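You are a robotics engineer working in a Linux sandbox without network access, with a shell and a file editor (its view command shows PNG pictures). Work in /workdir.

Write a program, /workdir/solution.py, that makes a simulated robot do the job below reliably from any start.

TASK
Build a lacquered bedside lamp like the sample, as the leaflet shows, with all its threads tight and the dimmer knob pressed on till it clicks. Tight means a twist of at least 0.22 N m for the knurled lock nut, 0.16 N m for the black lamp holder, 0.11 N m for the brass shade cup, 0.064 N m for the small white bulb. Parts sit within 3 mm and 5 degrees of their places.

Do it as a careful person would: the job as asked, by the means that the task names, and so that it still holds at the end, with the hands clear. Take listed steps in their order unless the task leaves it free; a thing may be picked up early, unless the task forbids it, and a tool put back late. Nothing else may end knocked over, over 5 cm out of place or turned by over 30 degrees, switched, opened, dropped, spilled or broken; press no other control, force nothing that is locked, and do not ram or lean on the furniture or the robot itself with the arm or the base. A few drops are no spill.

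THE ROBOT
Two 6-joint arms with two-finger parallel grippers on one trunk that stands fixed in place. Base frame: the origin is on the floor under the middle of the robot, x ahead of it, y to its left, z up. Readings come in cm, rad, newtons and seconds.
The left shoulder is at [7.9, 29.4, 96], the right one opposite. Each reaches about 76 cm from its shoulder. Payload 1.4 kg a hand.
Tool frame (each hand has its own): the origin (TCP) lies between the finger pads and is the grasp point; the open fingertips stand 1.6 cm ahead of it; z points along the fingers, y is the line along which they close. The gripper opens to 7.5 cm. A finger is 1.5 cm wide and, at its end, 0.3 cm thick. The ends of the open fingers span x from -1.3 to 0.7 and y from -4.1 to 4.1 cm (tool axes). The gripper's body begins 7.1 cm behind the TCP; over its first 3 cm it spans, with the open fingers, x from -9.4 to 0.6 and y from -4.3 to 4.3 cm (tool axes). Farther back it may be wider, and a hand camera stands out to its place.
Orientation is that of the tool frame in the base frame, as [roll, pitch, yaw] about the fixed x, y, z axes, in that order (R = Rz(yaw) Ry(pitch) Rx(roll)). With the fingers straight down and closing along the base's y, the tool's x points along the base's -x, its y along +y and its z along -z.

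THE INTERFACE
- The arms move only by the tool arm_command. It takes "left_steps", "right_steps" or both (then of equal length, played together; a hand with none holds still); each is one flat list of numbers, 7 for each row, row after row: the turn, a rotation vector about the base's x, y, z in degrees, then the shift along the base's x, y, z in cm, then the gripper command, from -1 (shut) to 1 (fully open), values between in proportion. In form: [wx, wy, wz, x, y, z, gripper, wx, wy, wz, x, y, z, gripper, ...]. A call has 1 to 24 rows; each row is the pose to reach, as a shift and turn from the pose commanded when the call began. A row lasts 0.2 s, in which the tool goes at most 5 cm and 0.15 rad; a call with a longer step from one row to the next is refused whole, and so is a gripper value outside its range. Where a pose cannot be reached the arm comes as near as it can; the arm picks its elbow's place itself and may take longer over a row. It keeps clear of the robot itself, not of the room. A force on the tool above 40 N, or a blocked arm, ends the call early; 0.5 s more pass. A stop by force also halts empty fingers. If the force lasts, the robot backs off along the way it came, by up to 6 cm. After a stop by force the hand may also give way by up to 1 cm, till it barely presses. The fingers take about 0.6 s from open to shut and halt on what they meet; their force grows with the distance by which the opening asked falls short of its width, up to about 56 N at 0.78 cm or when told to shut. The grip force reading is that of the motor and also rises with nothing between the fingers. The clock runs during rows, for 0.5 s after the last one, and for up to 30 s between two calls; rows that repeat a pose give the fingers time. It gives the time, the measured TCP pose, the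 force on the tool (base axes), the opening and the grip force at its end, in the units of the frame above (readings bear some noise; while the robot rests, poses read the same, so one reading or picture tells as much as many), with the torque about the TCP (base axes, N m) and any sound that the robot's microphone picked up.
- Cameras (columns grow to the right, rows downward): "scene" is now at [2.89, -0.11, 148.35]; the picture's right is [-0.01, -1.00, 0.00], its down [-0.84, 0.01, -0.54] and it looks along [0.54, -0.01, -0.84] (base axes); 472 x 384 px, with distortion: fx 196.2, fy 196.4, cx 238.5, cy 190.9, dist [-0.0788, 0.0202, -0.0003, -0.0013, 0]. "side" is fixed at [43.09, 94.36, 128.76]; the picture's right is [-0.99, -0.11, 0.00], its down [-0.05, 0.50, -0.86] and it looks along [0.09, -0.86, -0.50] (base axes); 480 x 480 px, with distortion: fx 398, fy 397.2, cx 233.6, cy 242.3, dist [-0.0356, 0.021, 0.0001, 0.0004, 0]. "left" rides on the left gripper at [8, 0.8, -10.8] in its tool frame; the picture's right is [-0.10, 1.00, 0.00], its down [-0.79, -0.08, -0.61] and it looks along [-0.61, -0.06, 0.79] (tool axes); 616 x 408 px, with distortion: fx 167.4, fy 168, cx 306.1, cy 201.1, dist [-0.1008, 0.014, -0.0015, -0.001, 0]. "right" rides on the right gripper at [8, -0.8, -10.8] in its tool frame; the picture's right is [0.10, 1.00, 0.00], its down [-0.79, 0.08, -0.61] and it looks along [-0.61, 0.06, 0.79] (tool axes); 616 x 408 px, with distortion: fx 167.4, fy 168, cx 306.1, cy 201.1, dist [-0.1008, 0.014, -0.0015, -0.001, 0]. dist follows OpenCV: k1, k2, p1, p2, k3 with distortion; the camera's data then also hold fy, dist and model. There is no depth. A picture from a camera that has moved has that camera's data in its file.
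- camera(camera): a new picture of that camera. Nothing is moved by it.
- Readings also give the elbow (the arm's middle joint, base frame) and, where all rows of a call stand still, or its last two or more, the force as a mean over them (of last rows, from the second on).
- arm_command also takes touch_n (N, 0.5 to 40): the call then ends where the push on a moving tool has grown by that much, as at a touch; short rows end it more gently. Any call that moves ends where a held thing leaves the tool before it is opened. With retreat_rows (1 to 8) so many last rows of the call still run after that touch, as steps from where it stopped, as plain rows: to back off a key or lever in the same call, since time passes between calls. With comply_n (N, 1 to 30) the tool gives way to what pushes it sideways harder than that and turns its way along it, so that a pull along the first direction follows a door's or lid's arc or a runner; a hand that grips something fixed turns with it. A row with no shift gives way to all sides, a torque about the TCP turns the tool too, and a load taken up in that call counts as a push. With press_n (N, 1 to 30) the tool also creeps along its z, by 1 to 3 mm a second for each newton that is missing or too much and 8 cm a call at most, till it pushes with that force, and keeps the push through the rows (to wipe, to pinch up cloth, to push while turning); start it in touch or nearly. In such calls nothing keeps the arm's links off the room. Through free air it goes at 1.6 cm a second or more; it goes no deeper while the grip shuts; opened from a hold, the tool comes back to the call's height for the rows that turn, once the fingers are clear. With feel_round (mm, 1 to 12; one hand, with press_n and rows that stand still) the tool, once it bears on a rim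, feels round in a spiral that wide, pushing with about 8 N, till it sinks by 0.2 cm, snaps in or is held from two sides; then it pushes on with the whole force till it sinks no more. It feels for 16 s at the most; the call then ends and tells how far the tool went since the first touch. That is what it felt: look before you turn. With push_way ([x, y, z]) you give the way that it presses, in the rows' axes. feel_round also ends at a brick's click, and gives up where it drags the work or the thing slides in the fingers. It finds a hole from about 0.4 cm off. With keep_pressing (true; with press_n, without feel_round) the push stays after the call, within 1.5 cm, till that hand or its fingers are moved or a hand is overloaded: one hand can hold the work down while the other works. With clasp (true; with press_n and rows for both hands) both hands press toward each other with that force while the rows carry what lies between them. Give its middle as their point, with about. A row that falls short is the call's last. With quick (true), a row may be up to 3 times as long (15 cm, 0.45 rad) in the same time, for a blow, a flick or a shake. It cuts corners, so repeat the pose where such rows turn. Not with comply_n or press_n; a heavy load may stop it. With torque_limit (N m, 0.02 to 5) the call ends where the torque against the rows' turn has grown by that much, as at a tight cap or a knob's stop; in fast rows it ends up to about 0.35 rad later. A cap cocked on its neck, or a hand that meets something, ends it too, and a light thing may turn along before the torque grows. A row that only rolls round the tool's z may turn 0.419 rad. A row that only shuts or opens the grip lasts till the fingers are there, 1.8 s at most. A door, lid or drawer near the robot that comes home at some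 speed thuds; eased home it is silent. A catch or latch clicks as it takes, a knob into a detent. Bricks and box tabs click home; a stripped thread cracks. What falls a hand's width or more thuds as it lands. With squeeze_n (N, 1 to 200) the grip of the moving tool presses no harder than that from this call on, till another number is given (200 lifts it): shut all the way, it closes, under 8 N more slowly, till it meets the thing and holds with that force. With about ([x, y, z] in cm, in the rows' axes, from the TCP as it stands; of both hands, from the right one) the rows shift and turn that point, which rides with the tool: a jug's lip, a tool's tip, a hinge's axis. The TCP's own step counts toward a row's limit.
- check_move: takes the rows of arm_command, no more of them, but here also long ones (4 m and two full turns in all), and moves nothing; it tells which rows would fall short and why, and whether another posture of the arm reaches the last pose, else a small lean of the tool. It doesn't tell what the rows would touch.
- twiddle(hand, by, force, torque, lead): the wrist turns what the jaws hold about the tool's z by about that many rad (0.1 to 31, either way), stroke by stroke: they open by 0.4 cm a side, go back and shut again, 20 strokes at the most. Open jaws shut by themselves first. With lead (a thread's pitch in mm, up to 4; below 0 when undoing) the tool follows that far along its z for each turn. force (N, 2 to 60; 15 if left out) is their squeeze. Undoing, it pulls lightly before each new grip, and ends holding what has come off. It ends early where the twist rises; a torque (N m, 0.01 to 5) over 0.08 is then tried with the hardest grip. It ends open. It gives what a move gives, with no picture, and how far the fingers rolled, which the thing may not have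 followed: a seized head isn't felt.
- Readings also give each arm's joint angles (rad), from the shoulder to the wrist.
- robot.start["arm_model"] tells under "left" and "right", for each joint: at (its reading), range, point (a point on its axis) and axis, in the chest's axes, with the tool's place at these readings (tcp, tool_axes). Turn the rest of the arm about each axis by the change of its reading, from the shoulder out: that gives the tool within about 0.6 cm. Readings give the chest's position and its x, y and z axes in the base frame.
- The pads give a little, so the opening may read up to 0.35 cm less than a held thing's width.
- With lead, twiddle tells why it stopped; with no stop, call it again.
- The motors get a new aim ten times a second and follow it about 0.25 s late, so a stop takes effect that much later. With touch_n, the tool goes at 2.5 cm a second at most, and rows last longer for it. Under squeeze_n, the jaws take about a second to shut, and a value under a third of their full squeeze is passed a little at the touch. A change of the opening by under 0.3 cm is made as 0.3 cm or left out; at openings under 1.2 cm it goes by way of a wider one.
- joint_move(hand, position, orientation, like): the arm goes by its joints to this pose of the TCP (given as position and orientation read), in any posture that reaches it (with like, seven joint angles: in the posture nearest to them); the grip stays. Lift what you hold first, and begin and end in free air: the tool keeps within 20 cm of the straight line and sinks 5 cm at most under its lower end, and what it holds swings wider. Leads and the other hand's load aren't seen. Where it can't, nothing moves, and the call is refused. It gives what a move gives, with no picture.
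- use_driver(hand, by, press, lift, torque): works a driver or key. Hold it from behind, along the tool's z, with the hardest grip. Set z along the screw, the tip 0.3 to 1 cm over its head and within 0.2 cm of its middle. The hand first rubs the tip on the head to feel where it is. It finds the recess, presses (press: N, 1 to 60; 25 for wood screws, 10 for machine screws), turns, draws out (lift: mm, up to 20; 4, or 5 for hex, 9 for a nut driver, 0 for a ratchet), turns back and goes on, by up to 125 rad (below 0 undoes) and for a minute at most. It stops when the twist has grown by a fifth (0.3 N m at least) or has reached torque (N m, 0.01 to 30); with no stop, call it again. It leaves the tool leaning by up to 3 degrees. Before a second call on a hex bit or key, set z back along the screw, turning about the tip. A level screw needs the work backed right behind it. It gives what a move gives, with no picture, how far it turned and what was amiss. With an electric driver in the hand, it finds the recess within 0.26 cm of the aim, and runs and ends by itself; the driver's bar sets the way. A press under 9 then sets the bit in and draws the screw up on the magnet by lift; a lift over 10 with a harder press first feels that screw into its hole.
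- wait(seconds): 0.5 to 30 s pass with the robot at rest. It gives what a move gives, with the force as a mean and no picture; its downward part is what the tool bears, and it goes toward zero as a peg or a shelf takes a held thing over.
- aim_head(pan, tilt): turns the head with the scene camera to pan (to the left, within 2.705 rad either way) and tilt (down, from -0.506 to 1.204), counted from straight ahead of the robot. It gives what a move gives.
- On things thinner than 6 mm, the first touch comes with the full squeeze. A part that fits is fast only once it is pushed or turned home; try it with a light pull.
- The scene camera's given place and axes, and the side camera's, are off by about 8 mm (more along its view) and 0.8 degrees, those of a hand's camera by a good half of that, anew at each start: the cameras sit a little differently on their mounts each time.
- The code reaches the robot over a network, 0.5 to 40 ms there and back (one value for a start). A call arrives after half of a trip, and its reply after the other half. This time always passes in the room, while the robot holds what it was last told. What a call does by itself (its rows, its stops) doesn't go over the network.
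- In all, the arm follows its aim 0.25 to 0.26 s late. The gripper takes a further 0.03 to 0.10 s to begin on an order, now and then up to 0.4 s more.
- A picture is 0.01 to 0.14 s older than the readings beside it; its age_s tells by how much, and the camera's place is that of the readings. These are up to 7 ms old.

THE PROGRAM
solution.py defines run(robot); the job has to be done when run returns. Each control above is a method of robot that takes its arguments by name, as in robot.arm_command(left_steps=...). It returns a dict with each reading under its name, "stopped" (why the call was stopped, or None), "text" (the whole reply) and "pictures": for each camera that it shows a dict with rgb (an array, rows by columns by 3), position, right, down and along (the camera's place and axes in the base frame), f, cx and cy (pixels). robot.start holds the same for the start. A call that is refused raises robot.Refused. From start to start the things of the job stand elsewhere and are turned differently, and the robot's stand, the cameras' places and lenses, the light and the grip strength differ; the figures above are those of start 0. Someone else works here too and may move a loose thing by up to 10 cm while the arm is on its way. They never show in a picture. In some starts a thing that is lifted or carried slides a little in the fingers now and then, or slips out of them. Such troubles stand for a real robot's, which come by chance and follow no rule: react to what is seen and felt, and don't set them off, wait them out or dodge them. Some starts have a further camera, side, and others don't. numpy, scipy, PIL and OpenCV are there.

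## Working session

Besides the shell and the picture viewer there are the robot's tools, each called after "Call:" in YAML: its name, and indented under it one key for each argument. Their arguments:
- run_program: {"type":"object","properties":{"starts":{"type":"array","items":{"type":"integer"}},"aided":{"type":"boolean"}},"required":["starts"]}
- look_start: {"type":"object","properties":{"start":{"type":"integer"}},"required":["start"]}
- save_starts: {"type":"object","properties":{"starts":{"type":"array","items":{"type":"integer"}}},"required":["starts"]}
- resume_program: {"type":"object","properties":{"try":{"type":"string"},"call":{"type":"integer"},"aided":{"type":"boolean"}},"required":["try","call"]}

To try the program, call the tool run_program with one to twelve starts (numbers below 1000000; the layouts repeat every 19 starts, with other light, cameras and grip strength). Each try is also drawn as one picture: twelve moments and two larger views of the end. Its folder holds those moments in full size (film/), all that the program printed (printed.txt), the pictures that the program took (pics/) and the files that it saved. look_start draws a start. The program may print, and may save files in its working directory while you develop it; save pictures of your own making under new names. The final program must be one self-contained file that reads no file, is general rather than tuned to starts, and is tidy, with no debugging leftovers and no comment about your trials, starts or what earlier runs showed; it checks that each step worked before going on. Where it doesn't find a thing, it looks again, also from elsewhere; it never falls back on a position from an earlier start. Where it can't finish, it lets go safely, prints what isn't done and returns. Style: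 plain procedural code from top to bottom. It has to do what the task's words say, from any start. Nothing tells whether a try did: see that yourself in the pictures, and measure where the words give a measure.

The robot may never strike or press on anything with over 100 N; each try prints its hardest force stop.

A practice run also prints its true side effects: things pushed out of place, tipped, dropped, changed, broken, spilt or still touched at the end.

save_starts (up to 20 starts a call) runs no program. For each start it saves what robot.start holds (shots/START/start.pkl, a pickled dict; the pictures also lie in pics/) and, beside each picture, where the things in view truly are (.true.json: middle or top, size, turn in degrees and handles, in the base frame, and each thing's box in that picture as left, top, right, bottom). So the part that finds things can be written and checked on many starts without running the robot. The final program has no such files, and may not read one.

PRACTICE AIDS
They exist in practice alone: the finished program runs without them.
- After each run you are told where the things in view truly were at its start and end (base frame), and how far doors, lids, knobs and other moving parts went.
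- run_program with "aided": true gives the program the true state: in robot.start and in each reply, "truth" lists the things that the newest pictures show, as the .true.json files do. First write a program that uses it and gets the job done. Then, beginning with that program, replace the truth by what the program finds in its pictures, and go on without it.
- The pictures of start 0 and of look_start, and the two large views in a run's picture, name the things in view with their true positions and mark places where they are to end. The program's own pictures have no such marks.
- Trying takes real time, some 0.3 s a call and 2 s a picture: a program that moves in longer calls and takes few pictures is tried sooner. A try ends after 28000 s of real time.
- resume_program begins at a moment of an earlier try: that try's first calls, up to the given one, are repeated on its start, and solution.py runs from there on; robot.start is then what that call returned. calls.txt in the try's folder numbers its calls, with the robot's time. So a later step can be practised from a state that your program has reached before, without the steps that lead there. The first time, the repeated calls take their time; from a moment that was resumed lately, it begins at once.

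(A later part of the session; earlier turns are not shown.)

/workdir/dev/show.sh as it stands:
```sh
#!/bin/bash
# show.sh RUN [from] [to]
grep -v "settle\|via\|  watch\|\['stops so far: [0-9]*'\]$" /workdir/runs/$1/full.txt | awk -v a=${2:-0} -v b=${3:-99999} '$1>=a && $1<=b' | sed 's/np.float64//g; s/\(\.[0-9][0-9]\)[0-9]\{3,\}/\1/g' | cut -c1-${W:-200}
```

Call:
run_program:
  starts: [13,14,15,16,17,18,0,5]
  aided: true

```text
start 13: the program ran to its end; ended at 2509 s after 1572 calls; force stops 0; side effects: none; picture: runs/024_start13/film.png
truly, at the start (base frame, cm): red cone middle [58.0, 29.4, 74.9], turned 53.0 degrees; yellow disc middle [49.3, 41.5, 74.4], turned 121.0 degrees; green bead middle [60.8, 13.6, 74.9], turned 50.0 degrees; brass spacer middle [45.4, 28.7, 74.4], turned 113.0 degrees; black vase middle [43.5, 7.6, 75.6], turned 83.0 degrees; brass spacer middle [60.7, 21.0, 74.4], turned 109.0 degrees; red bead middle [50.9, 19.8, 74.9], turned -4.0 degrees; yellow disc middle [38.8, 38.9, 74.4], turned 55.0 degrees; blue bead middle [40.8, 19.7, 74.9], turned 19.0 degrees; green neck middle [58.1, -36.0, 74.7], turned -79.0 degrees; amber lamp shade middle [60.9, -13.5, 77.9], turned -129.0 degrees; black shade crown middle [35.8, -10.2, 75.0], turned -132.0 degrees; knurled lock nut middle [44.9, -40.9, 74.4], turned -75.0 degrees; black lamp holder middle [67.1, -22.3, 75.7], turned -78.0 degrees; brass shade cup middle [46.1, -20.6, 74.7], turned 174.0 degrees; small white bulb middle [37.4, -22.6, 75.3], turned -74.0 degrees
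truly, at the end (base frame, cm): red cone middle [53.8, 3.9, 77.4], turned -20.0 degrees; yellow disc middle [53.8, 3.9, 88.0], turned 24.0 degrees; green bead middle [53.9, 3.7, 80.1], turned 3.0 degrees; brass spacer middle [53.9, 3.8, 81.4], turned 42.0 degrees; black vase middle [53.8, 3.8, 83.4], turned 30.0 degrees; brass spacer middle [53.8, 3.9, 85.4], turned 38.0 degrees; red bead middle [53.8, 3.9, 86.7], turned -79.0 degrees; yellow disc middle [53.8, 3.9, 78.7], turned -36.0 degrees; blue bead middle [53.8, 3.9, 89.4], turned -41.0 degrees; green neck middle [53.8, 3.8, 91.0], turned -35.0 degrees; amber lamp shade middle [53.9, 3.9, 98.3], turned -108.0 degrees; black shade crown middle [54.0, 3.9, 102.5], turned -116.0 degrees; knurled lock nut middle [53.8, 3.8, 92.1], turned -24.0 degrees; black lamp holder middle [53.8, 3.8, 94.5], turned -94.0 degrees; brass shade cup middle [53.8, 3.8, 94.7], turned 146.0 degrees; small white bulb middle [53.8, 3.8, 97.6], turned -110.0 degrees
missing []
Trouble with the nut: stopped in row 10 (right hand): the held thing left the tool; the commanded pose is now the measured one
   tight nut 10 2222.9 27.9 1.3 [0.18 0.19 0.29 0.25 0.3  0.33 0.22 0.51 0.22 0.48 0.2  0.46 0.35] [([54.9, 0.1, 92.1], 17.0, 0)]
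   tight holder 11 1089.2 45.2 6.2 [0.03 0.02 0.03 0.12 0.16 0.2  0.26 0.24 0.29 0.25 0.29 0.27 0.3  0.27 0.3  0.29] [([54.9, 0.1, 94.5], -49.0, 0)]
  MOVED base 17 0.13 0.61 [-0.41  2.37  0.  ] [0. 0. 1.]
   tight cup 12 1214.3 8.3 0.3 [0.34 0.25] [([54.3, 2.9, 94.7], 155.0, 0)]
   tight bulb 13 1106.3 8.3 0.3 [0.25 0.25] [([53.8, 3.8, 97.6], -111.0, 0)]
  MOVED crown 15 0.3 0.41 [-0.34 -0.19  0.24] [0.19 0.13 0.97]
Trouble with the crown: the crown sits crooked
  MOVED crown 15 0.18 0.34 [-0.11 -0.08  0.05] [-0.15 -0.11  0.98]
  MOVED crown 15 0.18 0.32 [-0.74 -0.58  0.08] [0.02 0.02 1.  ]
  MOVED crown 15 0.12 0.28 [ 1.24  1.03 -0.2 ] [-0.23 -0.19  0.96]
Trouble with the crown: the right arm cannot reach along its way
  MOVED crown 15 0.25 0.39 [-0.04  0.1   0.09] [ 0.1  -0.06  0.99]
Trouble with the crown: the crown sits crooked
Trouble with the crown: the crown is not to be seen on the lamp
  fallen crown 15 0.06 (array([ 27.7 , -44.96,  77.52]), array([1.  , 0.04, 0.07]))
Trouble with the crown: the crown is not to be seen on the lamp
  fallen crown 15 0.15 (array([ 75.57, -11.89,  74.88]), array([0.55, 0.01, 0.84]))
The lamp is built.
end 2509.3 real 5073

start 14: the program ran to its end; ended at 3490 s after 2061 calls; force stops 0; side effects: none; picture: runs/024_start14/film.png
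truly, at the start (base frame, cm): red cone middle [31.1, 10.4, 74.9], turned -109.0 degrees; yellow disc middle [53.1, 40.1, 74.4], turned 117.0 degrees; green bead middle [57.7, 4.5, 74.9], turned -158.0 degrees; brass spacer middle [37.8, 37.7, 74.4], turned 86.0 degrees; black vase middle [27.4, 36.1, 75.6], turned -132.0 degrees; brass spacer middle [45.9, 24.6, 74.4], turned 97.0 degrees; red bead middle [32.2, 45.5, 74.9], turned 88.0 degrees; yellow disc middle [44.3, 39.5, 74.4], turned 174.0 degrees; blue bead middle [52.3, 17.3, 74.9], turned 161.0 degrees; green neck middle [29.8, -18.3, 74.7], turned 165.0 degrees; amber lamp shade middle [53.8, -8.9, 77.9], turned -162.0 degrees; black shade crown middle [36.2, 20.1, 75.0], turned 122.0 degrees; knurled lock nut middle [26.6, -4.0, 74.4], turned 88.0 degrees; black lamp holder middle [45.0, -6.9, 75.7], turned 17.0 degrees; brass shade cup middle [45.9, -24.5, 74.7], turned 95.0 degrees; small white bulb middle [42.4, -32.8, 75.3], turned 166.0 degrees
truly, at the end (base frame, cm): red cone middle [45.8, 13.7, 77.4], turned 143.0 degrees; yellow disc middle [45.7, 13.7, 88.0], turned -78.0 degrees; green bead middle [45.7, 13.7, 80.1], turned 64.0 degrees; brass spacer middle [45.7, 13.6, 81.4], turned -98.0 degrees; black vase middle [45.7, 13.7, 83.4], turned 52.0 degrees; brass spacer middle [45.7, 13.7, 85.4], turned -77.0 degrees; red bead middle [45.7, 13.7, 86.7], turned -93.0 degrees; yellow disc middle [45.7, 13.6, 78.7], turned -18.0 degrees; blue bead middle [45.7, 13.7, 89.4], turned -12.0 degrees; green neck middle [45.8, 13.7, 91.0], turned 38.0 degrees; amber lamp shade middle [45.7, 13.6, 98.3], turned -137.0 degrees; black shade crown middle [45.7, 13.6, 102.5], turned 157.0 degrees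; knurled lock nut middle [45.7, 13.7, 92.1], turned -28.0 degrees; black lamp holder middle [45.7, 13.7, 94.5], turned -111.0 degrees; brass shade cup middle [45.7, 13.7, 94.7], turned -15.0 degrees; small white bulb middle [45.7, 13.7, 97.6], turned -96.0 degrees
missing []
Trouble with the nut: the right arm fell short of its place
Trouble with the nut: the right arm fell short of its place
Trouble with the nut: the right arm fell short of its place
Trouble with the nut: the right arm fell short of its place
Trouble with the nut: the right arm fell short of its place
Trouble with the nut: the right arm fell short of its place
Trouble with the nut: the right arm fell short of its place
   tight nut 10 2162.1 38.1 6.2 [0.15 0.14 0.17 0.23 0.3  0.3  0.27 0.28 0.42 0.21 0.43 0.29 0.39 0.22 0.51 0.29 0.4  0.25 0.45 0.29 0.43 0.41] [([45.0, 5.2, 92.1], 112.0, 0)]
   tight holder 11 1091.6 47.6 5.6 [0.   0.03 0.03 0.18 0.16 0.21 0.21 0.23 0.19 0.23 0.24 0.27 0.25 0.31 0.28 0.29 0.28] [([45.1, 5.2, 94.5], 34.0, 0)]
  width 0.0
Trouble with the cup: the fingers did not shut on the cup
  gone base 17 0.09
  fallen cup 12 0.14 (array([ 76.94, -55.48,  78.29]), array([ 0.23,  0.43, -0.87]))
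Trouble with the cup: stopped in row 18 (left hand): the held thing left the tool; the commanded pose is now the measured one
  gone base 17 0.27
  MOVED base 17 0.0 0.6 [2.58 1.17 0.  ] [0. 0. 1.]
   tight cup 12 1423.3 19.3 0.3 [ 0.09 -0.04  0.49  0.42] [([46.3, 12.9, 94.7], -6.0, 0)]
   tight bulb 13 1106.3 8.3 0.3 [0.19 0.23] [([45.7, 13.7, 97.6], -96.0, 0)]
  MOVED crown 15 0.25 0.37 [-0.07 -0.    0.12] [ 0.2  -0.07  0.98]
Trouble with the crown: the crown sits crooked
  MOVED crown 15 0.19 0.29 [-0.64  0.26  0.09] [ 0.13 -0.06  0.99]
Trouble with the crown: the crown does not go into its place
  MOVED crown 15 0.2 0.33 [-0.26  0.05  0.16] [ 0.15 -0.05  0.99]
Trouble with the crown: the crown sits crooked
Trouble with the knob: the right arm fell short of its place
Trouble with the knob: the knob's pin is not to be seen
Trouble with the knob: the knob's pin is not to be seen
Trouble with the knob: the knob's pin is not to be seen
Trouble with the knob: the right arm fell short of its place
Trouble with the knob: the right arm fell short of its place
Trouble with the knob: the knob's pin is not to be seen
Trouble with the knob: the knob's pin is not to be seen
Stopped: the knob could not be put on. Not done: knob.
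end 3489.6 real 5890

start 15: the program ran to its end; ended at 2466 s after 1434 calls; force stops 0; side effects: none; picture: runs/024_start15/film.png
truly, at the start (base frame, cm): red cone middle [52.8, 31.4, 74.9], turned -42.0 degrees; yellow disc middle [49.7, 46.8, 74.4], turned 98.0 degrees; green bead middle [64.3, 23.1, 74.9], turned 163.0 degrees; brass spacer middle [43.7, 5.0, 74.4], turned -73.0 degrees; black vase middle [40.8, 25.3, 75.6], turned 140.0 degrees; brass spacer middle [64.9, 32.6, 74.4], turned -33.0 degrees; red bead middle [42.0, 35.3, 74.9], turned 154.0 degrees; yellow disc middle [39.3, 57.3, 74.4], turned 102.0 degrees; blue bead middle [57.1, 41.2, 74.9], turned -135.0 degrees; green neck middle [36.3, 17.9, 74.7], turned -85.0 degrees; amber lamp shade middle [69.9, 11.2, 77.9], turned -61.0 degrees; black shade crown middle [53.2, 21.5, 75.0], turned 180.0 degrees; knurled lock nut middle [55.3, -16.7, 74.4], turned -59.0 degrees; black lamp holder middle [44.4, 14.3, 75.7], turned -19.0 degrees; brass shade cup middle [38.9, -34.3, 74.7], turned -32.0 degrees; small white bulb middle [47.5, -0.6, 75.3], turned 119.0 degrees
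truly, at the end (base frame, cm): red cone middle [51.5, 10.5, 77.4], turned -112.0 degrees; yellow disc middle [51.5, 10.5, 88.0], turned -17.0 degrees; green bead middle [51.5, 10.5, 80.1], turned 93.0 degrees; brass spacer middle [51.5, 10.6, 85.4], turned -125.0 degrees; black vase middle [51.5, 10.5, 83.4], turned 72.0 degrees; brass spacer middle [51.4, 10.5, 81.4], turned -117.0 degrees; red bead middle [51.5, 10.5, 86.7], turned 56.0 degrees; yellow disc middle [51.5, 10.5, 78.7], turned -15.0 degrees; blue bead middle [51.5, 10.5, 89.4], turned 120.0 degrees; green neck middle [51.4, 10.6, 91.0], turned -104.0 degrees; amber lamp shade middle [51.5, 10.6, 98.3], turned -42.0 degrees; black shade crown middle [51.6, 10.6, 102.5], turned -144.0 degrees; knurled lock nut middle [51.5, 10.6, 92.1], turned -85.0 degrees; black lamp holder middle [51.5, 10.6, 94.5], turned -63.0 degrees; brass shade cup middle [51.5, 10.6, 94.7], turned -25.0 degrees; small white bulb middle [51.5, 10.6, 97.6], turned -165.0 degrees
missing []
Trouble with the vase: the vase is not where it was
  fallen vase 4 0.64 (array([45.55, 28.97, 74.  ]), array([0., 0., 1.]))
   tight nut 10 2181.8 57.8 4.9 [0.08 0.07 0.11 0.09 0.1  0.12 0.12 0.19 0.24 0.25 0.3  0.32 0.33 0.26 0.25 0.44 0.22 0.55 0.22 0.45 0.33 0.46 0.24 0.5  0.32 0.41 0.41] [([54.1, 9.5, 92.1], -42.0, 0)]
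   tight holder 11 1083.3 39.3 5.3 [-0.    0.04  0.09  0.18  0.19  0.2   0.24  0.21  0.24  0.26  0.24  0.27  0.27  0.28  0.3 ] [([53.1, 8.7, 94.5], -26.0, 0)]
  MOVED base 17 0.16 0.6 [-1.12  1.62  0.  ] [0. 0. 1.]
   tight cup 12 1114.3 16.3 0.3 [0.01 0.3  0.25] [([52.1, 10.1, 94.7], -12.0, 0)]
   tight bulb 13 1106.3 8.3 0.3 [0.34 0.35] [([51.5, 10.6, 97.6], -165.0, 0)]
  MOVED crown 15 0.25 0.41 [-0.26  0.19  0.19] [ 0.12 -0.05  0.99]
Trouble with the crown: the crown sits crooked
Trouble with the knob: the knob's pin is not to be seen
Trouble with the knob: the knob's pin is not to be seen
Trouble with the knob: no hand can take the knob
Trouble with the knob: no hand can take the knob
Trouble with the knob: the knob's pin is not to be seen
Trouble with the knob: no hand can take the knob
Trouble with the knob: no hand can take the knob
Trouble with the knob: no hand can take the knob
Stopped: the knob could not be put on. Not done: knob.
end 2465.9 real 4538

start 16: the program ran to its end; ended at 3036 s after 1818 calls; force stops 0; side effects: ll knob is still touched; picture: runs/024_start16/film.png
truly, at the start (base frame, cm): red cone middle [32.7, 46.8, 74.9], turned -79.0 degrees; yellow disc middle [36.7, 8.4, 74.4], turned 151.0 degrees; green bead middle [61.4, 3.5, 74.9], turned 42.0 degrees; brass spacer middle [47.5, 11.4, 74.4], turned -116.0 degrees; black vase middle [63.9, 21.2, 75.6], turned -148.0 degrees; brass spacer middle [66.6, 36.2, 74.4], turned -65.0 degrees; red bead middle [35.9, 20.1, 74.9], turned 29.0 degrees; yellow disc middle [52.7, 18.1, 74.4], turned -8.0 degrees; blue bead middle [40.8, 38.8, 74.9], turned -172.0 degrees; green neck middle [32.1, -25.0, 74.7], turned 8.0 degrees; amber lamp shade middle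 [46.7, -40.2, 77.9], turned 103.0 degrees; black shade crown middle [53.4, -20.5, 75.0], turned 95.0 degrees; knurled lock nut middle [63.1, -5.7, 74.4], turned -137.0 degrees; black lamp holder middle [38.2, -18.4, 75.7], turned 40.0 degrees; brass shade cup middle [35.4, -5.1, 74.7], turned -86.0 degrees; small white bulb middle [30.7, -32.6, 75.3], turned -178.0 degrees
truly, at the end (base frame, cm): red cone middle [48.7, 0.8, 77.4], turned 136.0 degrees; yellow disc middle [48.7, 0.8, 88.0], turned 87.0 degrees; green bead middle [48.7, 0.8, 80.1], turned -12.0 degrees; brass spacer middle [48.7, 0.8, 81.4], turned -171.0 degrees; black vase middle [48.6, 0.8, 83.4], turned 138.0 degrees; brass spacer middle [48.7, 0.9, 85.4], turned -155.0 degrees; red bead middle [48.6, 0.8, 86.7], turned -77.0 degrees; yellow disc middle [48.7, 0.8, 78.7], turned -80.0 degrees; blue bead middle [48.7, 0.9, 89.4], turned 79.0 degrees; green neck middle [48.6, 0.8, 91.0], turned 96.0 degrees; amber lamp shade middle [48.7, 0.9, 98.3], turned 149.0 degrees; black shade crown middle [48.7, 1.0, 102.5], turned 109.0 degrees; knurled lock nut middle [48.7, 0.8, 92.1], turned -150.0 degrees; black lamp holder middle [48.7, 0.8, 94.5], turned 13.0 degrees; brass shade cup middle [48.7, 0.8, 94.7], turned -138.0 degrees; small white bulb middle [48.7, 0.8, 97.6], turned -164.0 degrees
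missing []
Trouble with the nut: stopped in row 7 (right hand): the held thing left the tool; the commanded pose is now the measured one
  fallen nut 10 0.71 (array([61.23, -7.08, 74.  ]), array([0., 0., 1.]))
   tight nut 10 2166.1 42.1 0.3 [0.12 0.11 0.16 0.17 0.22 0.26 0.36 0.12 0.39 0.21 0.54 0.23 0.41 0.26 0.39 0.24 0.54 0.18 0.56 0.36] [([49.8, 0.2, 92.1], -110.0, 0)]
   tight holder 11 1094.3 50.3 4.3 [ 0.04  0.01  0.01 -0.01  0.14  0.15  0.24  0.26  0.28  0.25  0.3   0.29] [([49.9, -0.2, 94.5], 59.0, 0)]
  MOVED base 17 0.11 0.62 [-1.19  1.43  0.  ] [ 0. -0.  1.]
   tight cup 12 1424.3 20.3 2.3 [ 0.18  0.18  0.11  0.1  -0.02  0.19  0.31  0.35] [([48.8, 1.2, 94.7], -126.0, 0)]
   tight bulb 13 1415.3 11.3 3.3 [0.17 0.16 0.17 0.21 0.18] [([48.7, 0.8, 97.6], -164.0, 0)]
  MOVED crown 15 0.31 0.47 [-0.38 -0.35  0.29] [0.11 0.1  0.99]
Trouble with the crown: the crown sits crooked
  MOVED crown 15 0.21 0.3 [-0.6  -0.44  0.11] [0.19 0.13 0.97]
  MOVED crown 15 0.18 0.3 [ 0.02  0.01 -0.02] [-0.19 -0.13  0.97]
Trouble with the crown: the crown does not go into its place
  gone crown 15 0.23
  fallen crown 15 0.62 (array([ 43.43, -17.52,  74.  ]), array([0., 0., 1.]))
Trouble with the knob: the left arm finds no clear way
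Trouble with the knob: the left arm finds no clear way
Trouble with the knob: the left arm finds no clear way
Trouble with the knob: the left arm finds no clear way
Trouble with the knob: the left arm finds no clear way
Trouble with the knob: the left arm fell short of its place
Trouble with the knob: the right arm fell short of its place
Trouble with the knob: the right arm fell short of its place
Stopped: the knob could not be put on. Not done: knob.
end 3036.2 real 5995

start 17: the program ran to its end; ended at 2352 s after 1469 calls; force stops 0; side effects: none; picture: runs/024_start17/film.png
truly, at the start (base frame, cm): red cone middle [40.0, 32.0, 74.9], turned 21.0 degrees; yellow disc middle [36.8, 12.8, 74.4], turned 58.0 degrees; green bead middle [35.4, -10.5, 74.9], turned -76.0 degrees; brass spacer middle [44.3, 0.6, 74.4], turned 62.0 degrees; black vase middle [60.7, 16.6, 75.6], turned 100.0 degrees; brass spacer middle [35.5, 22.9, 74.4], turned 99.0 degrees; red bead middle [52.5, 6.6, 74.9], turned -63.0 degrees; yellow disc middle [44.3, 21.7, 74.4], turned -29.0 degrees; blue bead middle [63.0, 24.2, 74.9], turned -63.0 degrees; green neck middle [61.0, -5.1, 74.7], turned -41.0 degrees; amber lamp shade middle [37.5, -22.8, 77.9], turned 34.0 degrees; black shade crown middle [51.1, -23.4, 75.0], turned 81.0 degrees; knurled lock nut middle [34.2, -31.5, 74.4], turned 4.0 degrees; black lamp holder middle [44.3, 6.0, 75.7], turned -64.0 degrees; brass shade cup middle [44.8, -52.7, 74.7], turned -164.0 degrees; small white bulb middle [46.2, -32.1, 75.3], turned 75.0 degrees
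truly, at the end (base frame, cm): red cone middle [49.4, -8.3, 77.4], turned -44.0 degrees; yellow disc middle [49.4, -8.4, 88.0], turned 17.0 degrees; green bead middle [49.4, -8.5, 80.1], turned -102.0 degrees; brass spacer middle [49.4, -8.4, 81.4], turned 19.0 degrees; black vase middle [49.4, -8.4, 83.4], turned 45.0 degrees; brass spacer middle [49.4, -8.3, 85.4], turned 11.0 degrees; red bead middle [49.3, -8.4, 86.7], turned -102.0 degrees; yellow disc middle [49.4, -8.4, 78.7], turned -78.0 degrees; blue bead middle [49.4, -8.4, 89.4], turned -118.0 degrees; green neck middle [49.4, -8.5, 91.0], turned 110.0 degrees; amber lamp shade middle [49.4, -8.3, 98.3], turned 44.0 degrees; black shade crown middle [49.4, -8.5, 102.5], turned 81.0 degrees; knurled lock nut middle [49.4, -8.4, 92.1], turned -16.0 degrees; black lamp holder middle [49.4, -8.4, 94.5], turned -98.0 degrees; brass shade cup middle [49.4, -8.4, 94.7], turned -132.0 degrees; small white bulb middle [49.4, -8.4, 97.6], turned -173.0 degrees
missing []
Trouble with the blue bead: the blue bead is not where it was
  fallen blue bead 8 0.76 (array([61.77, 31.34, 74.  ]), array([0., 0., 1.]))
   tight nut 10 2153.1 29.1 7.5 [0.21 0.28 0.22 0.34 0.14 0.41 0.15 0.29 0.32 0.44 0.32 0.39 0.3  0.37 0.32 0.37 0.28 0.38 0.36] [([49.9, -9.9, 92.1], 0.0, 0)]
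   tight holder 11 1113.3 69.3 6.3 [ 0.03  0.04  0.04 -0.    0.04  0.05  0.1   0.15  0.17  0.15  0.23  0.25  0.25  0.24  0.28  0.26  0.3   0.29] [([49.9, -9.9, 94.5], -75.0, 0)]
   tight cup 12 1412.3 8.3 0.3 [0.35 0.36] [([49.5, -9.0, 94.7], -126.0, 0)]
   tight bulb 13 1106.3 8.3 0.3 [0.29 0.24] [([49.4, -8.4, 97.6], -173.0, 0)]
  MOVED crown 15 0.28 0.46 [-0.56 -0.28  0.29] [0.13 0.1  0.99]
Trouble with the crown: the crown sits crooked
  MOVED crown 15 0.21 0.32 [-0.84 -0.43  0.23] [0.22 0.12 0.97]
  MOVED crown 15 0.21 0.35 [0.21 0.11 0.05] [-0.15 -0.07  0.99]
  MOVED crown 15 0.22 0.34 [-0.35 -0.18  0.04] [0.13 0.06 0.99]
Trouble with the crown: the crown does not go into its place
  gone crown 15 0.25
  fallen crown 15 0.28 (array([ 46.49, -23.73,  74.  ]), array([0., 0., 1.]))
Trouble with the knob: the knob's pin is not to be seen
The lamp is built.
end 2351.8 real 5038

start 18: the program ran to its end; ended at 2430 s after 1445 calls; force stops 0; side effects: none; picture: runs/024_start18/film.png
truly, at the start (base frame, cm): red cone middle [63.3, 24.9, 74.9], turned 87.0 degrees; yellow disc middle [35.0, 39.5, 74.4], turned -177.0 degrees; green bead middle [36.3, 30.4, 74.9], turned 78.0 degrees; brass spacer middle [41.4, 38.5, 74.4], turned -169.0 degrees; black vase middle [32.8, 49.4, 75.6], turned 10.0 degrees; brass spacer middle [54.9, 29.0, 74.4], turned 67.0 degrees; red bead middle [39.1, 17.8, 74.9], turned -98.0 degrees; yellow disc middle [64.2, 12.6, 74.4], turned -87.0 degrees; blue bead middle [47.3, 19.5, 74.9], turned 69.0 degrees; green neck middle [35.0, 10.7, 74.7], turned 80.0 degrees; amber lamp shade middle [45.1, -18.3, 77.9], turned 173.0 degrees; black shade crown middle [33.4, -10.1, 75.0], turned 68.0 degrees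; knurled lock nut middle [38.8, 2.7, 74.4], turned -89.0 degrees; black lamp holder middle [54.4, -6.5, 75.7], turned 34.0 degrees; brass shade cup middle [45.9, -8.7, 74.7], turned -138.0 degrees; small white bulb middle [56.1, -29.8, 75.3], turned -65.0 degrees
truly, at the end (base frame, cm): red cone middle [50.1, 10.9, 77.4], turned -6.0 degrees; yellow disc middle [50.2, 10.9, 88.0], turned 20.0 degrees; green bead middle [50.1, 10.9, 80.1], turned -58.0 degrees; brass spacer middle [50.1, 10.9, 85.4], turned 75.0 degrees; black vase middle [50.2, 10.8, 83.4], turned -128.0 degrees; brass spacer middle [50.1, 10.9, 81.4], turned -32.0 degrees; red bead middle [50.2, 10.9, 86.7], turned -179.0 degrees; yellow disc middle [50.1, 10.9, 78.7], turned -168.0 degrees; blue bead middle [50.1, 10.9, 89.4], turned -28.0 degrees; green neck middle [50.0, 10.9, 91.0], turned -144.0 degrees; amber lamp shade middle [50.2, 11.0, 98.3], turned -157.0 degrees; black shade crown middle [50.2, 11.0, 102.5], turned 79.0 degrees; knurled lock nut middle [50.1, 10.9, 92.1], turned -134.0 degrees; black lamp holder middle [50.1, 10.9, 94.5], turned -20.0 degrees; brass shade cup middle [50.1, 10.9, 94.7], turned 166.0 degrees; small white bulb middle [50.1, 10.9, 97.6], turned -173.0 degrees
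missing ['shade']
missing []
   tight nut 10 2167.5 43.5 0.3 [0.09 0.07 0.06 0.15 0.16 0.24 0.3  0.24 0.36 0.18 0.38 0.23 0.38 0.16 0.43 0.22 0.45 0.38] [([49.9, 5.2, 92.1], -69.0, 0)]
   tight holder 11 1069.9 25.9 4.9 [0.09 0.13 0.16 0.21 0.25 0.21 0.21 0.24 0.24 0.28 0.28 0.29 0.26 0.29 0.28] [([49.9, 5.2, 94.5], 51.0, 0)]
  MOVED base 17 0.08 0.61 [1.18 2.52 0.  ] [0. 0. 1.]
  width 4.05
Trouble with the cup: the fingers did not shut on the cup
  fallen cup 12 0.08 (array([ 83.08, -51.94,  77.68]), array([ 0.47, -0.07,  0.88]))
  MOVED base 17 0.0 0.62 [-0.31  2.3   0.  ] [0. 0. 1.]
   tight cup 12 1421.6 17.6 1.6 [0.04 0.29 0.22 0.37 0.24] [([50.6, 10.0, 94.7], 176.0, 0)]
   tight bulb 13 1106.3 8.3 0.3 [0.29 0.24] [([50.1, 10.9, 97.6], -173.0, 0)]
  MOVED crown 15 0.18 0.45 [-0.32 -0.19  0.17] [0.11 0.13 0.99]
Trouble with the crown: the crown sits crooked
  MOVED crown 15 0.2 0.28 [0.56 0.53 0.06] [0.11 0.1  0.99]
Trouble with the crown: the crown is not to be seen on the lamp
  fallen crown 15 0.15 (array([84.83, 13.29, 74.  ]), array([0., 0., 1.]))
Trouble with the crown: the crown is not to be seen on the lamp
  fallen crown 15 0.0 (array([ 15., -51.,  74.]), array([0., 0., 1.]))
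Trouble with the crown: the crown is not to be seen on the lamp
  fallen crown 15 0.06 (array([72.69,  1.91, 74.  ]), array([0., 0., 1.]))
Trouble with the crown: the crown is not to be seen on the lamp
  fallen crown 15 0.0 (array([ 15., -49.,  74.]), array([0., 0., 1.]))
Trouble with the crown: the crown is not to be seen on the lamp
  fallen crown 15 0.14 (array([84.86, 13.08, 74.  ]), array([0., 0., 1.]))
Trouble with the crown: the crown is not to be seen on the lamp
  fallen crown 15 0.08 (array([50.75,  7.93, 77.03]), array([0.83, 0.51, 0.22]))
Trouble with the crown: the crown is not to be seen on the lamp
Stopped: the crown could not be put on. Not done: crown, knob.
end 2430.0 real 4796

start 0: the program ran to its end; ended at 1965 s after 1180 calls; force stops 0; side effects: none; picture: runs/024_start0/film.png
truly, at the start (base frame, cm): red cone middle [37.6, 9.6, 74.9], turned 43.0 degrees; yellow disc middle [44.5, 44.5, 74.4], turned -46.0 degrees; green bead middle [68.5, 36.2, 74.9], turned -47.0 degrees; brass spacer middle [56.9, 34.2, 74.4], turned 66.0 degrees; black vase middle [54.0, 25.7, 75.6], turned -28.0 degrees; brass spacer middle [52.7, 41.0, 74.4], turned 56.0 degrees; red bead middle [44.0, 21.2, 74.9], turned -10.0 degrees; yellow disc middle [40.2, 31.5, 74.4], turned -21.0 degrees; blue bead middle [66.5, 44.6, 74.9], turned -105.0 degrees; green neck middle [68.5, 10.5, 74.7], turned 16.0 degrees; amber lamp shade middle [55.9, -27.6, 77.9], turned -107.0 degrees; black shade crown middle [59.2, -13.8, 75.0], turned 63.0 degrees; knurled lock nut middle [43.4, -3.7, 74.4], turned 81.0 degrees; black lamp holder middle [52.7, -37.5, 75.7], turned 28.0 degrees; brass shade cup middle [67.4, -3.2, 74.7], turned -7.0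 degrees; small white bulb middle [44.3, -37.1, 75.3], turned -118.0 degrees
truly, at the end (base frame, cm): red cone middle [58.3, 11.0, 77.4], turned -112.0 degrees; yellow disc middle [58.3, 10.9, 78.7], turned 113.0 degrees; green bead middle [58.3, 10.9, 80.1], turned 126.0 degrees; brass spacer middle [58.2, 11.0, 85.3], turned -162.0 degrees; black vase middle [58.3, 11.1, 83.3], turned 121.0 degrees; brass spacer middle [58.3, 11.0, 81.4], turned -146.0 degrees; red bead middle [58.2, 10.9, 86.6], turned 127.0 degrees; yellow disc middle [58.3, 10.9, 88.0], turned 93.0 degrees; blue bead middle [58.3, 10.9, 89.3], turned -8.0 degrees; green neck middle [58.3, 11.0, 90.9], turned -125.0 degrees; amber lamp shade middle [55.9, -27.6, 77.9], turned -107.0 degrees; black shade crown middle [59.2, -13.8, 75.0], turned 63.0 degrees; knurled lock nut middle [58.3, 11.0, 92.1], turned -143.0 degrees; black lamp holder middle [58.3, 11.0, 94.5], turned -41.0 degrees; brass shade cup middle [58.3, 11.0, 94.7], turned -114.0 degrees; small white bulb middle [44.3, -37.1, 75.3], turned -118.0 degrees
missing []
   tight nut 10 2313.3 46.3 12.8 [0.31 0.32 0.19 0.33 0.28 0.27 0.3  0.24 0.38 0.23 0.35 0.1  0.41 0.14 0.49 0.19 0.37 0.17 0.34 0.3  0.27 0.24 0.42 0.31 0.34 0.37 0.28 0.33 0.38 0.3  0.33 0.37 0.3  0.32 0.34 0.4 ] [([55.1, 6.0, 92.1], -30.0, 0)]
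   tight holder 11 1080.6 36.6 7.6 [0.02 0.04 0.2  0.19 0.18 0.23 0.24 0.23 0.26 0.27 0.26 0.3  0.27 0.3  0.29] [([55.2, 5.6, 94.5], 73.0, 0)]
Trouble with the cup: the right arm fell short of its place
  gone base 17 0.16
Trouble with the cup: stopped in row 19 (left hand): the held thing left the tool; the commanded pose is now the measured one
  gone base 17 0.11
  MOVED base 17 0.0 0.57 [3.25 1.57 0.  ] [0. 0. 1.]
  width 0.0
Trouble with the cup: the fingers did not shut on the cup
  fallen cup 12 0.0 False
Trouble with the cup: the left arm cannot reach its place
Trouble with the cup: the right arm cannot reach its place
Trouble with the cup: the left arm cannot reach its place
Trouble with the cup: the right arm cannot reach its place
Trouble with the cup: the right arm cannot reach its place
Stopped: the cup could not be put on. Not done: cup, bulb, shade, crown, knob.
end 1964.9 real 4231

start 5: the program ran to its end; ended at 2312 s after 1417 calls; force stops 0; side effects: ll knob is still touched; picture: runs/024_start5/film.png
truly, at the start (base frame, cm): red cone middle [62.7, 8.1, 74.9], turned -26.0 degrees; yellow disc middle [44.2, 10.5, 74.4], turned -7.0 degrees; green bead middle [42.7, 2.8, 74.9], turned 124.0 degrees; brass spacer middle [46.9, 34.1, 74.4], turned 74.0 degrees; black vase middle [37.9, 35.2, 75.6], turned -142.0 degrees; brass spacer middle [41.4, 23.2, 74.4], turned -63.0 degrees; red bead middle [59.1, 25.2, 74.9], turned 90.0 degrees; yellow disc middle [58.0, 33.4, 74.4], turned -106.0 degrees; blue bead middle [66.0, 16.5, 74.9], turned 48.0 degrees; green neck middle [36.3, -31.7, 74.7], turned 11.0 degrees; amber lamp shade middle [60.9, -18.4, 77.9], turned 44.0 degrees; black shade crown middle [41.2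, -6.2, 75.0], turned 67.0 degrees; knurled lock nut middle [71.5, -8.8, 74.4], turned 106.0 degrees; black lamp holder middle [67.4, -0.7, 75.7], turned -52.0 degrees; brass shade cup middle [58.2, -29.3, 74.7], turned 172.0 degrees; small white bulb middle [41.6, -22.5, 75.3], turned 152.0 degrees
truly, at the end (base frame, cm): red cone middle [54.4, -4.6, 77.4], turned -72.0 degrees; yellow disc middle [54.3, -4.6, 88.0], turned -57.0 degrees; green bead middle [54.4, -4.7, 80.1], turned 96.0 degrees; brass spacer middle [54.4, -4.7, 85.4], turned 1.0 degrees; black vase middle [54.4, -4.7, 83.4], turned 175.0 degrees; brass spacer middle [54.4, -4.6, 81.4], turned -120.0 degrees; red bead middle [54.4, -4.7, 86.7], turned 21.0 degrees; yellow disc middle [54.5, -4.7, 78.7], turned -175.0 degrees; blue bead middle [54.4, -4.7, 89.4], turned -15.0 degrees; green neck middle [54.3, -4.7, 91.0], turned 89.0 degrees; amber lamp shade middle [54.5, -4.6, 98.3], turned 60.0 degrees; black shade crown middle [54.5, -4.6, 102.5], turned 64.0 degrees; knurled lock nut middle [54.4, -4.6, 92.1], turned 94.0 degrees; black lamp holder middle [54.4, -4.6, 94.5], turned -89.0 degrees; brass shade cup middle [54.4, -4.6, 94.7], turned 166.0 degrees; small white bulb middle [54.4, -4.6, 97.6], turned -122.0 degrees
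missing []
  MOVED nut 10 0.32 0.4 [ 0.35  0.2  -0.1 ] [ 0.02 -0.    1.  ]
   tight nut 10 2179.1 55.1 0.3 [0.04 0.07 0.05 0.15 0.15 0.21 0.24 0.4  0.09 0.44 0.22 0.48 0.19 0.53 0.28 0.57 0.26 0.44 0.22 0.54 0.43] [([55.0, -5.1, 92.1], 120.0, 0)]
  MOVED holder 11 0.12 0.51 [0.85 0.02 0.  ] [0. 0. 1.]
   tight holder 11 1111.9 67.9 6.9 [0.02 0.11 0.05 0.05 0.05 0.05 0.05 0.11 0.15 0.17 0.18 0.24 0.25 0.29 0.27 0.25 0.28 0.26 0.27 0.3  0.29] [([54.9, -5.1, 94.5], -59.0, 0)]
   tight cup 12 1109.3 11.3 3.3 [0.18 0.18 0.19 0.3  0.27] [([54.7, -5.2, 94.7], -179.0, 0)]
   tight bulb 13 1106.3 8.3 0.3 [0.33 0.32] [([54.4, -4.6, 97.6], -122.0, 0)]
  MOVED crown 15 0.36 0.48 [-0.39 -0.27  0.24] [0.11 0.07 0.99]
Trouble with the crown: the crown sits crooked
Trouble with the crown: the crown is not to be seen on the lamp
  fallen crown 15 0.08 (array([15.45, 67.94, 76.97]), array([-0.05,  0.23,  0.97]))
Trouble with the crown: the crown is not to be seen on the lamp
  fallen crown 15 0.12 (array([83.92, 56.92, 74.  ]), array([0., 0., 1.]))
Trouble with the crown: the crown is not to be seen on the lamp
  fallen crown 15 0.0 (array([ 17.5, -61.5,  74. ]), array([0., 0., 1.]))
Trouble with the crown: the crown is not to be seen on the lamp
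  fallen crown 15 0.13 (array([83.99, 56.9 , 74.  ]), array([0., 0., 1.]))
Trouble with the knob: the left arm fell short of its place
Trouble with the knob: the right arm fell short of its place
Trouble with the knob: the right arm fell short of its place
Trouble with the knob: the right arm fell short of its place
Trouble with the knob: the right arm fell short of its place
Trouble with the knob: the right arm fell short of its place
Trouble with the knob: the right arm fell short of its place
Trouble with the knob: the right arm fell short of its place
Stopped: the knob could not be put on. Not done: knob.
end 2312.2 real 4617
```

View /workdir/runs/024_start13/film.png

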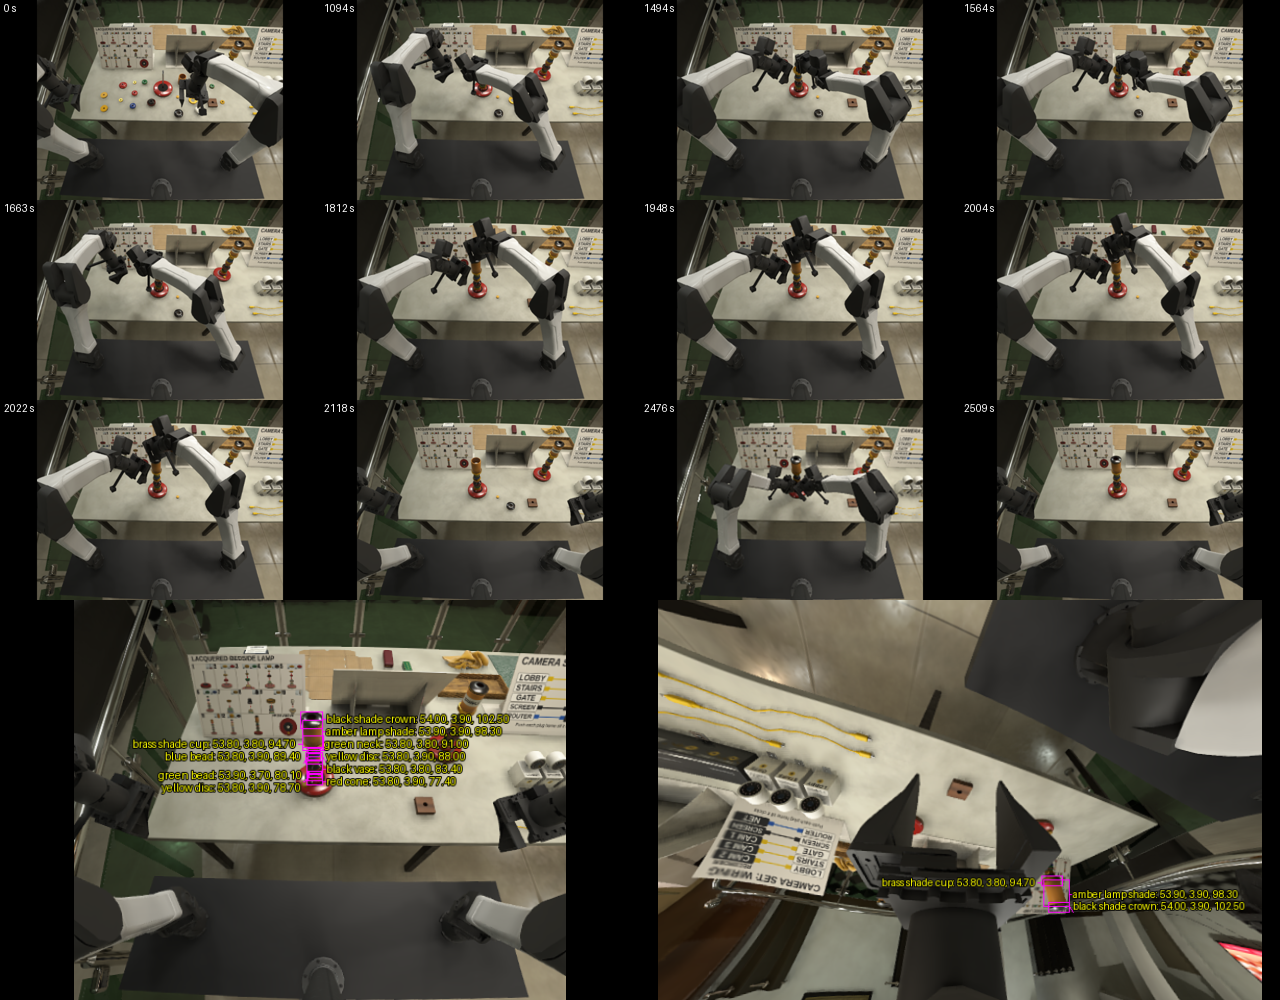

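```bash
cd /workdir
cp -r src src_ctx8; grep -h checkpoint runs/024_start13/full.txt; W=220 dev/show.sh 024_start13 330 760 | grep -v "^[0-9]* *follow\|  lamp" | head -150
```

```text
68 == checkpoint cone 0 call 68 t 138.6 real 252
100 == checkpoint disc 1 call 100 t 183.7 real 296
128 == checkpoint green bead 2 call 128 t 222.2 real 340
159 == checkpoint spacer 3 call 159 t 265.8 real 388
191 == checkpoint vase 4 call 191 t 311.2 real 442
219 == checkpoint spacer 5 call 219 t 346.0 real 485
243 == checkpoint red bead 6 call 243 t 378.6 real 530
269 == checkpoint disc 7 call 269 t 417.4 real 582
297 == checkpoint blue bead 8 call 297 t 454.8 real 629
322 == checkpoint neck 9 call 322 t 494.9 real 670
576 == checkpoint nut 10 call 576 t 932.3 real 1998
719 == checkpoint holder 11 call 719 t 1175.7 real 2590
844 == checkpoint cup 12 call 844 t 1386.6 real 3235
1073 == checkpoint bulb 13 call 1073 t 1730.3 real 4148
1106 == checkpoint shade 14 call 1106 t 1775.6 real 4200
1517 == checkpoint crown 15 call 1517 t 2409.4 real 4931
1570 == checkpoint knob 16 call 1570 t 2499.4 real 5068
333   gripped 2.89 36.6 [0.71 0.   1.63] [-0.73  0.   -0.69]
335   lifted (0.71, 23) 2.89 [ 0.01  0.01  0.01  0.   -0.   -0.  ]
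341   over (0.48, 19) (0.82, 31) (0.46, 16) (0.91, 12) [-0.    0.01  0.05  0.   -0.   -0.  ] [55.03  0.85] 0.34 [0.01 0.01]
341    absent [(0.1), (0.15)]
345   sunk [-0.02  0.08  0.86] 17.6 [([55.0, 0.0, 93.1], 6.0, 1)]
347   rest [-0.11  0.16  0.05] [0.02 0.01] 25.1 [([55.0, 0.0, 93.0], 6.0, 0)]
353   pulled 0.06 [([55.0, 0.0, 93.0], -30.0, 0)]
362    stroke 555.5 126 [55.03  0.86] 2.89 0.19 [-4.3 -8.2 -0.8] [([55.0, 0.0, 93.0], -119.0, 0)]
367    >> 367 arm_command ['stopped in row 10 (right hand): the held thing left the tool; the commanded pose is now the measured one']
369 TROUBLE nut 10 568.3 stopped in row 10 (right hand): the held thing left the tool; the commanded pose is now the measured one
415   pulled 0.06 [([55.0, 0.0, 92.9], -150.0, 0)]
424    stroke 665.8 342 [55.02  0.78] 2.81 0.17 [-8.3  0.4  0.7] [([55.0, 0.0, 92.9], 96.0, 0)]
430    stroke 677.6 450 [55.03  0.77] 2.81 0.2 [-8.8 -0.3  0.5] [([55.0, 0.0, 92.8], -12.0, 0)]
436    stroke 689.4 558 [55.06  0.76] 2.81 0.25 [-9.1  0.2  0. ] [([55.0, 0.0, 92.8], -120.0, 0)]
442    stroke 701.3 666 [55.04  0.75] 2.81 0.19 [-7.6 -0.2  0.5] [([55.0, 0.0, 92.8], 131.0, 0)]
448    stroke 713.2 774 [55.06  0.76] 2.81 0.19 [-8.1  0.1  0.4] [([55.0, 0.0, 92.7], 24.0, 0)]
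454    stroke 725.2 882 [55.06  0.76] 2.81 0.21 [-8.3  0.5  0.1] [([55.0, 0.0, 92.7], -84.0, 0)]
460    stroke 737.0 990 [55.07  0.76] 2.81 0.16 [-8.4  0.5  0. ] [([55.0, 0.0, 92.6], 169.0, 0)]
466    stroke 749.1 1098 [55.07  0.78] 2.81 0.19 [-8.2  0.1  0.4] [([55.0, 0.0, 92.6], 60.0, 0)]
472    stroke 761.2 1206 [55.08  0.79] 2.81 0.18 [-8.  -0.3  0.3] [([55.0, 0.0, 92.5], -48.0, 0)]
478    stroke 773.0 1314 [55.07  0.78] 2.81 0.17 [-9.3  0.7 -0.3] [([55.0, 0.0, 92.5], -156.0, 0)]
484    stroke 785.0 1422 [55.08  0.79] 2.81 0.19 [-8.5  0.9 -0.9] [([55.0, 0.0, 92.4], 96.0, 0)]
490    stroke 797.2 1530 [55.08  0.77] 2.81 0.18 [-8.9  0.1  0. ] [([55.0, 0.0, 92.4], -12.0, 0)]
496    stroke 809.3 1638 [55.09  0.79] 2.81 0.21 [-8.3  1.  -0.7] [([55.0, 0.0, 92.4], -121.0, 0)]
502    stroke 821.2 1746 [55.09  0.79] 2.81 0.17 [-9.   0.   0.3] [([55.0, 0.0, 92.3], 132.0, 0)]
508    stroke 833.0 1854 [55.1   0.76] 2.77 0.16 [-8.5  0.8  0.6] [([55.0, 0.0, 92.3], 25.0, 0)]
514    stroke 844.9 1962 [55.1   0.75] 2.81 0.21 [-8.2  0.   0.4] [([55.0, 0.0, 92.2], -84.0, 0)]
520    stroke 856.9 2070 [55.09  0.77] 2.81 0.22 [-8.3  0.  -0.2] [([55.0, 0.0, 92.2], 168.0, 0)]
526    stroke 867.3 2124 [55.11  0.76] 2.81 0.17 [ 5.1 -4.5 -1.6] [([55.0, 0.0, 92.2], 113.0, 0)]
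537    free [0.12 0.13 0.1  0.08 0.12 0.1  0.08 0.11 0.08]
554    window 2195 [ 0.01 -0.03 -0.01 -0.01  0.04  0.01  0.09  0.06  0.08  0.06  0.16  0.13] [([55.0, 0.0, 92.1], 43.0, 0)]
572    tight nut 10 2222.9 27.9 1.3 [0.18 0.19 0.29 0.25 0.3  0.33 0.22 0.51 0.22 0.48 0.2  0.46 0.35] [([54.9, 0.1, 92.1], 17.0, 0)]
576 == checkpoint nut 10 call 576 t 932.3 real 1998
576   pick holder 11 right 46 0.0 4.8 0.7 [ 67.57 -21.33  74.  ] [-0.  0.  1.]
578   hover (0.71, 47) 0.57 0.0 [-0.06  0.11] 1.0
580   low (0.62, 49) [-0.07  0.13]
586   gripped 3.07 36.0 [1.05 0.   1.62] [-0.73  0.   -0.68]
588   lifted (0.71, 30) 3.07 [-0.03  0.03 -0.01  0.    0.   -0.  ]
596   over (0.77, 20) (0.73, 31) (0.76, 25) (0.93, 12) [-0.04  0.06  0.01  0.    0.   -0.  ] [54.97  0.85] 0.32 [0.02 0.02]
596    absent [(1.0), (0.55)]
611   sunk [-0.05  0.14  0.27] 31.12 [([54.9, 0.1, 94.9], -53.0, 0)]
613   rest [-0.06  0.18 -0.01] [0.04 0.01] 30.17 [([54.9, 0.1, 94.9], -53.0, 0)]
619   pulled 0.13 [([54.9, 0.1, 94.9], -88.0, 0)]
629    stroke 1020.5 126 [54.99  0.88] 3.0 0.17 [-4.3 -9.2 -0.2] [([54.9, 0.1, 94.9], -168.0, 0)]
635    stroke 1032.9 234 [54.92  0.89] 3.0 0.2 [-3.7 -7.7 -0.5] [([54.9, 0.1, 94.8], 85.0, 0)]
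641    stroke 1045.1 342 [54.92  0.93] 3.0 0.18 [-3.4 -8.2 -0.1] [([54.9, 0.1, 94.8], -22.0, 0)]
647    stroke 1057.2 450 [54.94  0.86] 3.0 0.13 [-3.  -7.9 -0.3] [([54.9, 0.1, 94.7], -130.0, 0)]
653    stroke 1069.3 558 [54.96  0.85] 3.0 0.21 [-3.2 -9.  -0.5] [([54.9, 0.1, 94.7], 122.0, 0)]
659    stroke 1081.5 666 [54.97  0.86] 3.0 0.18 [-3.3 -8.7  0.9] [([54.9, 0.1, 94.6], 13.0, 0)]
665    stroke 1093.6 774 [54.89  0.9 ] 3.0 0.16 [-4.9 -8.4 -0.1] [([54.9, 0.1, 94.6], -95.0, 0)]
671    stroke 1105.6 882 [54.95  0.84] 3.0 0.16 [-4.3 -8.5 -0.5] [([54.9, 0.1, 94.5], 157.0, 0)]
677    stroke 1117.6 990 [54.94  0.83] 3.0 0.19 [-2.9 -8.7  0.4] [([54.9, 0.1, 94.5], 50.0, 0)]
683    stroke 1128.5 1044 [54.98  0.78] 3.0 0.12 [3.7 2.7 0.7] [([54.9, 0.1, 94.5], -4.0, 0)]
694    free [0.12 0.14 0.1  0.11 0.08 0.14 0.15 0.11 0.12]
715    tight holder 11 1089.2 45.2 6.2 [0.03 0.02 0.03 0.12 0.16 0.2  0.26 0.24 0.29 0.25 0.29 0.27 0.3  0.27 0.3  0.29] [([54.9, 0.1, 94.5], -49.0, 0)]
719 == checkpoint holder 11 call 719 t 1175.7 real 2590
719   pick cup 12 right 50 -0.0 7.4 0.8 [ 46.46 -19.9   74.  ] [ 0. -0.  1.]
721   hover (0.66, 26) 0.41 0.28 [ 0.1  -0.02] 0.9
723   low (0.39, 13) [ 0.08 -0.03]
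727   gripped 5.81 35.7 [0.82 0.   1.59] [-0.77  0.   -0.64]
729   lifted (0.72, 21) 5.81 [ 0.02  0.01  0.03 -0.    0.    0.  ]
736   over (0.53, 25) (0.76, 31) (0.7, 27) (0.83, 6) [-0.05  0.01  0.15 -0.   -0.    0.  ] [54.94  0.8 ] 0.3 [0.02 0.01]
736    absent [(0.15), (0.0)]
742   sunk [0.03 0.02 0.11] 27.72 [([54.8, 0.1, 96.8], -168.0, 2)]
744   sunk [-0.02  0.17  0.75] 18.1 [([54.9, 0.1, 96.1], -168.0, 3)]
747   rest [0.01 0.01 0.05] [0.01 0.  ] 19.49 [([54.9, 0.1, 95.3], -168.0, 0)]
753   pulled 0.08 [([54.9, 0.1, 95.3], 156.0, 0)]
```

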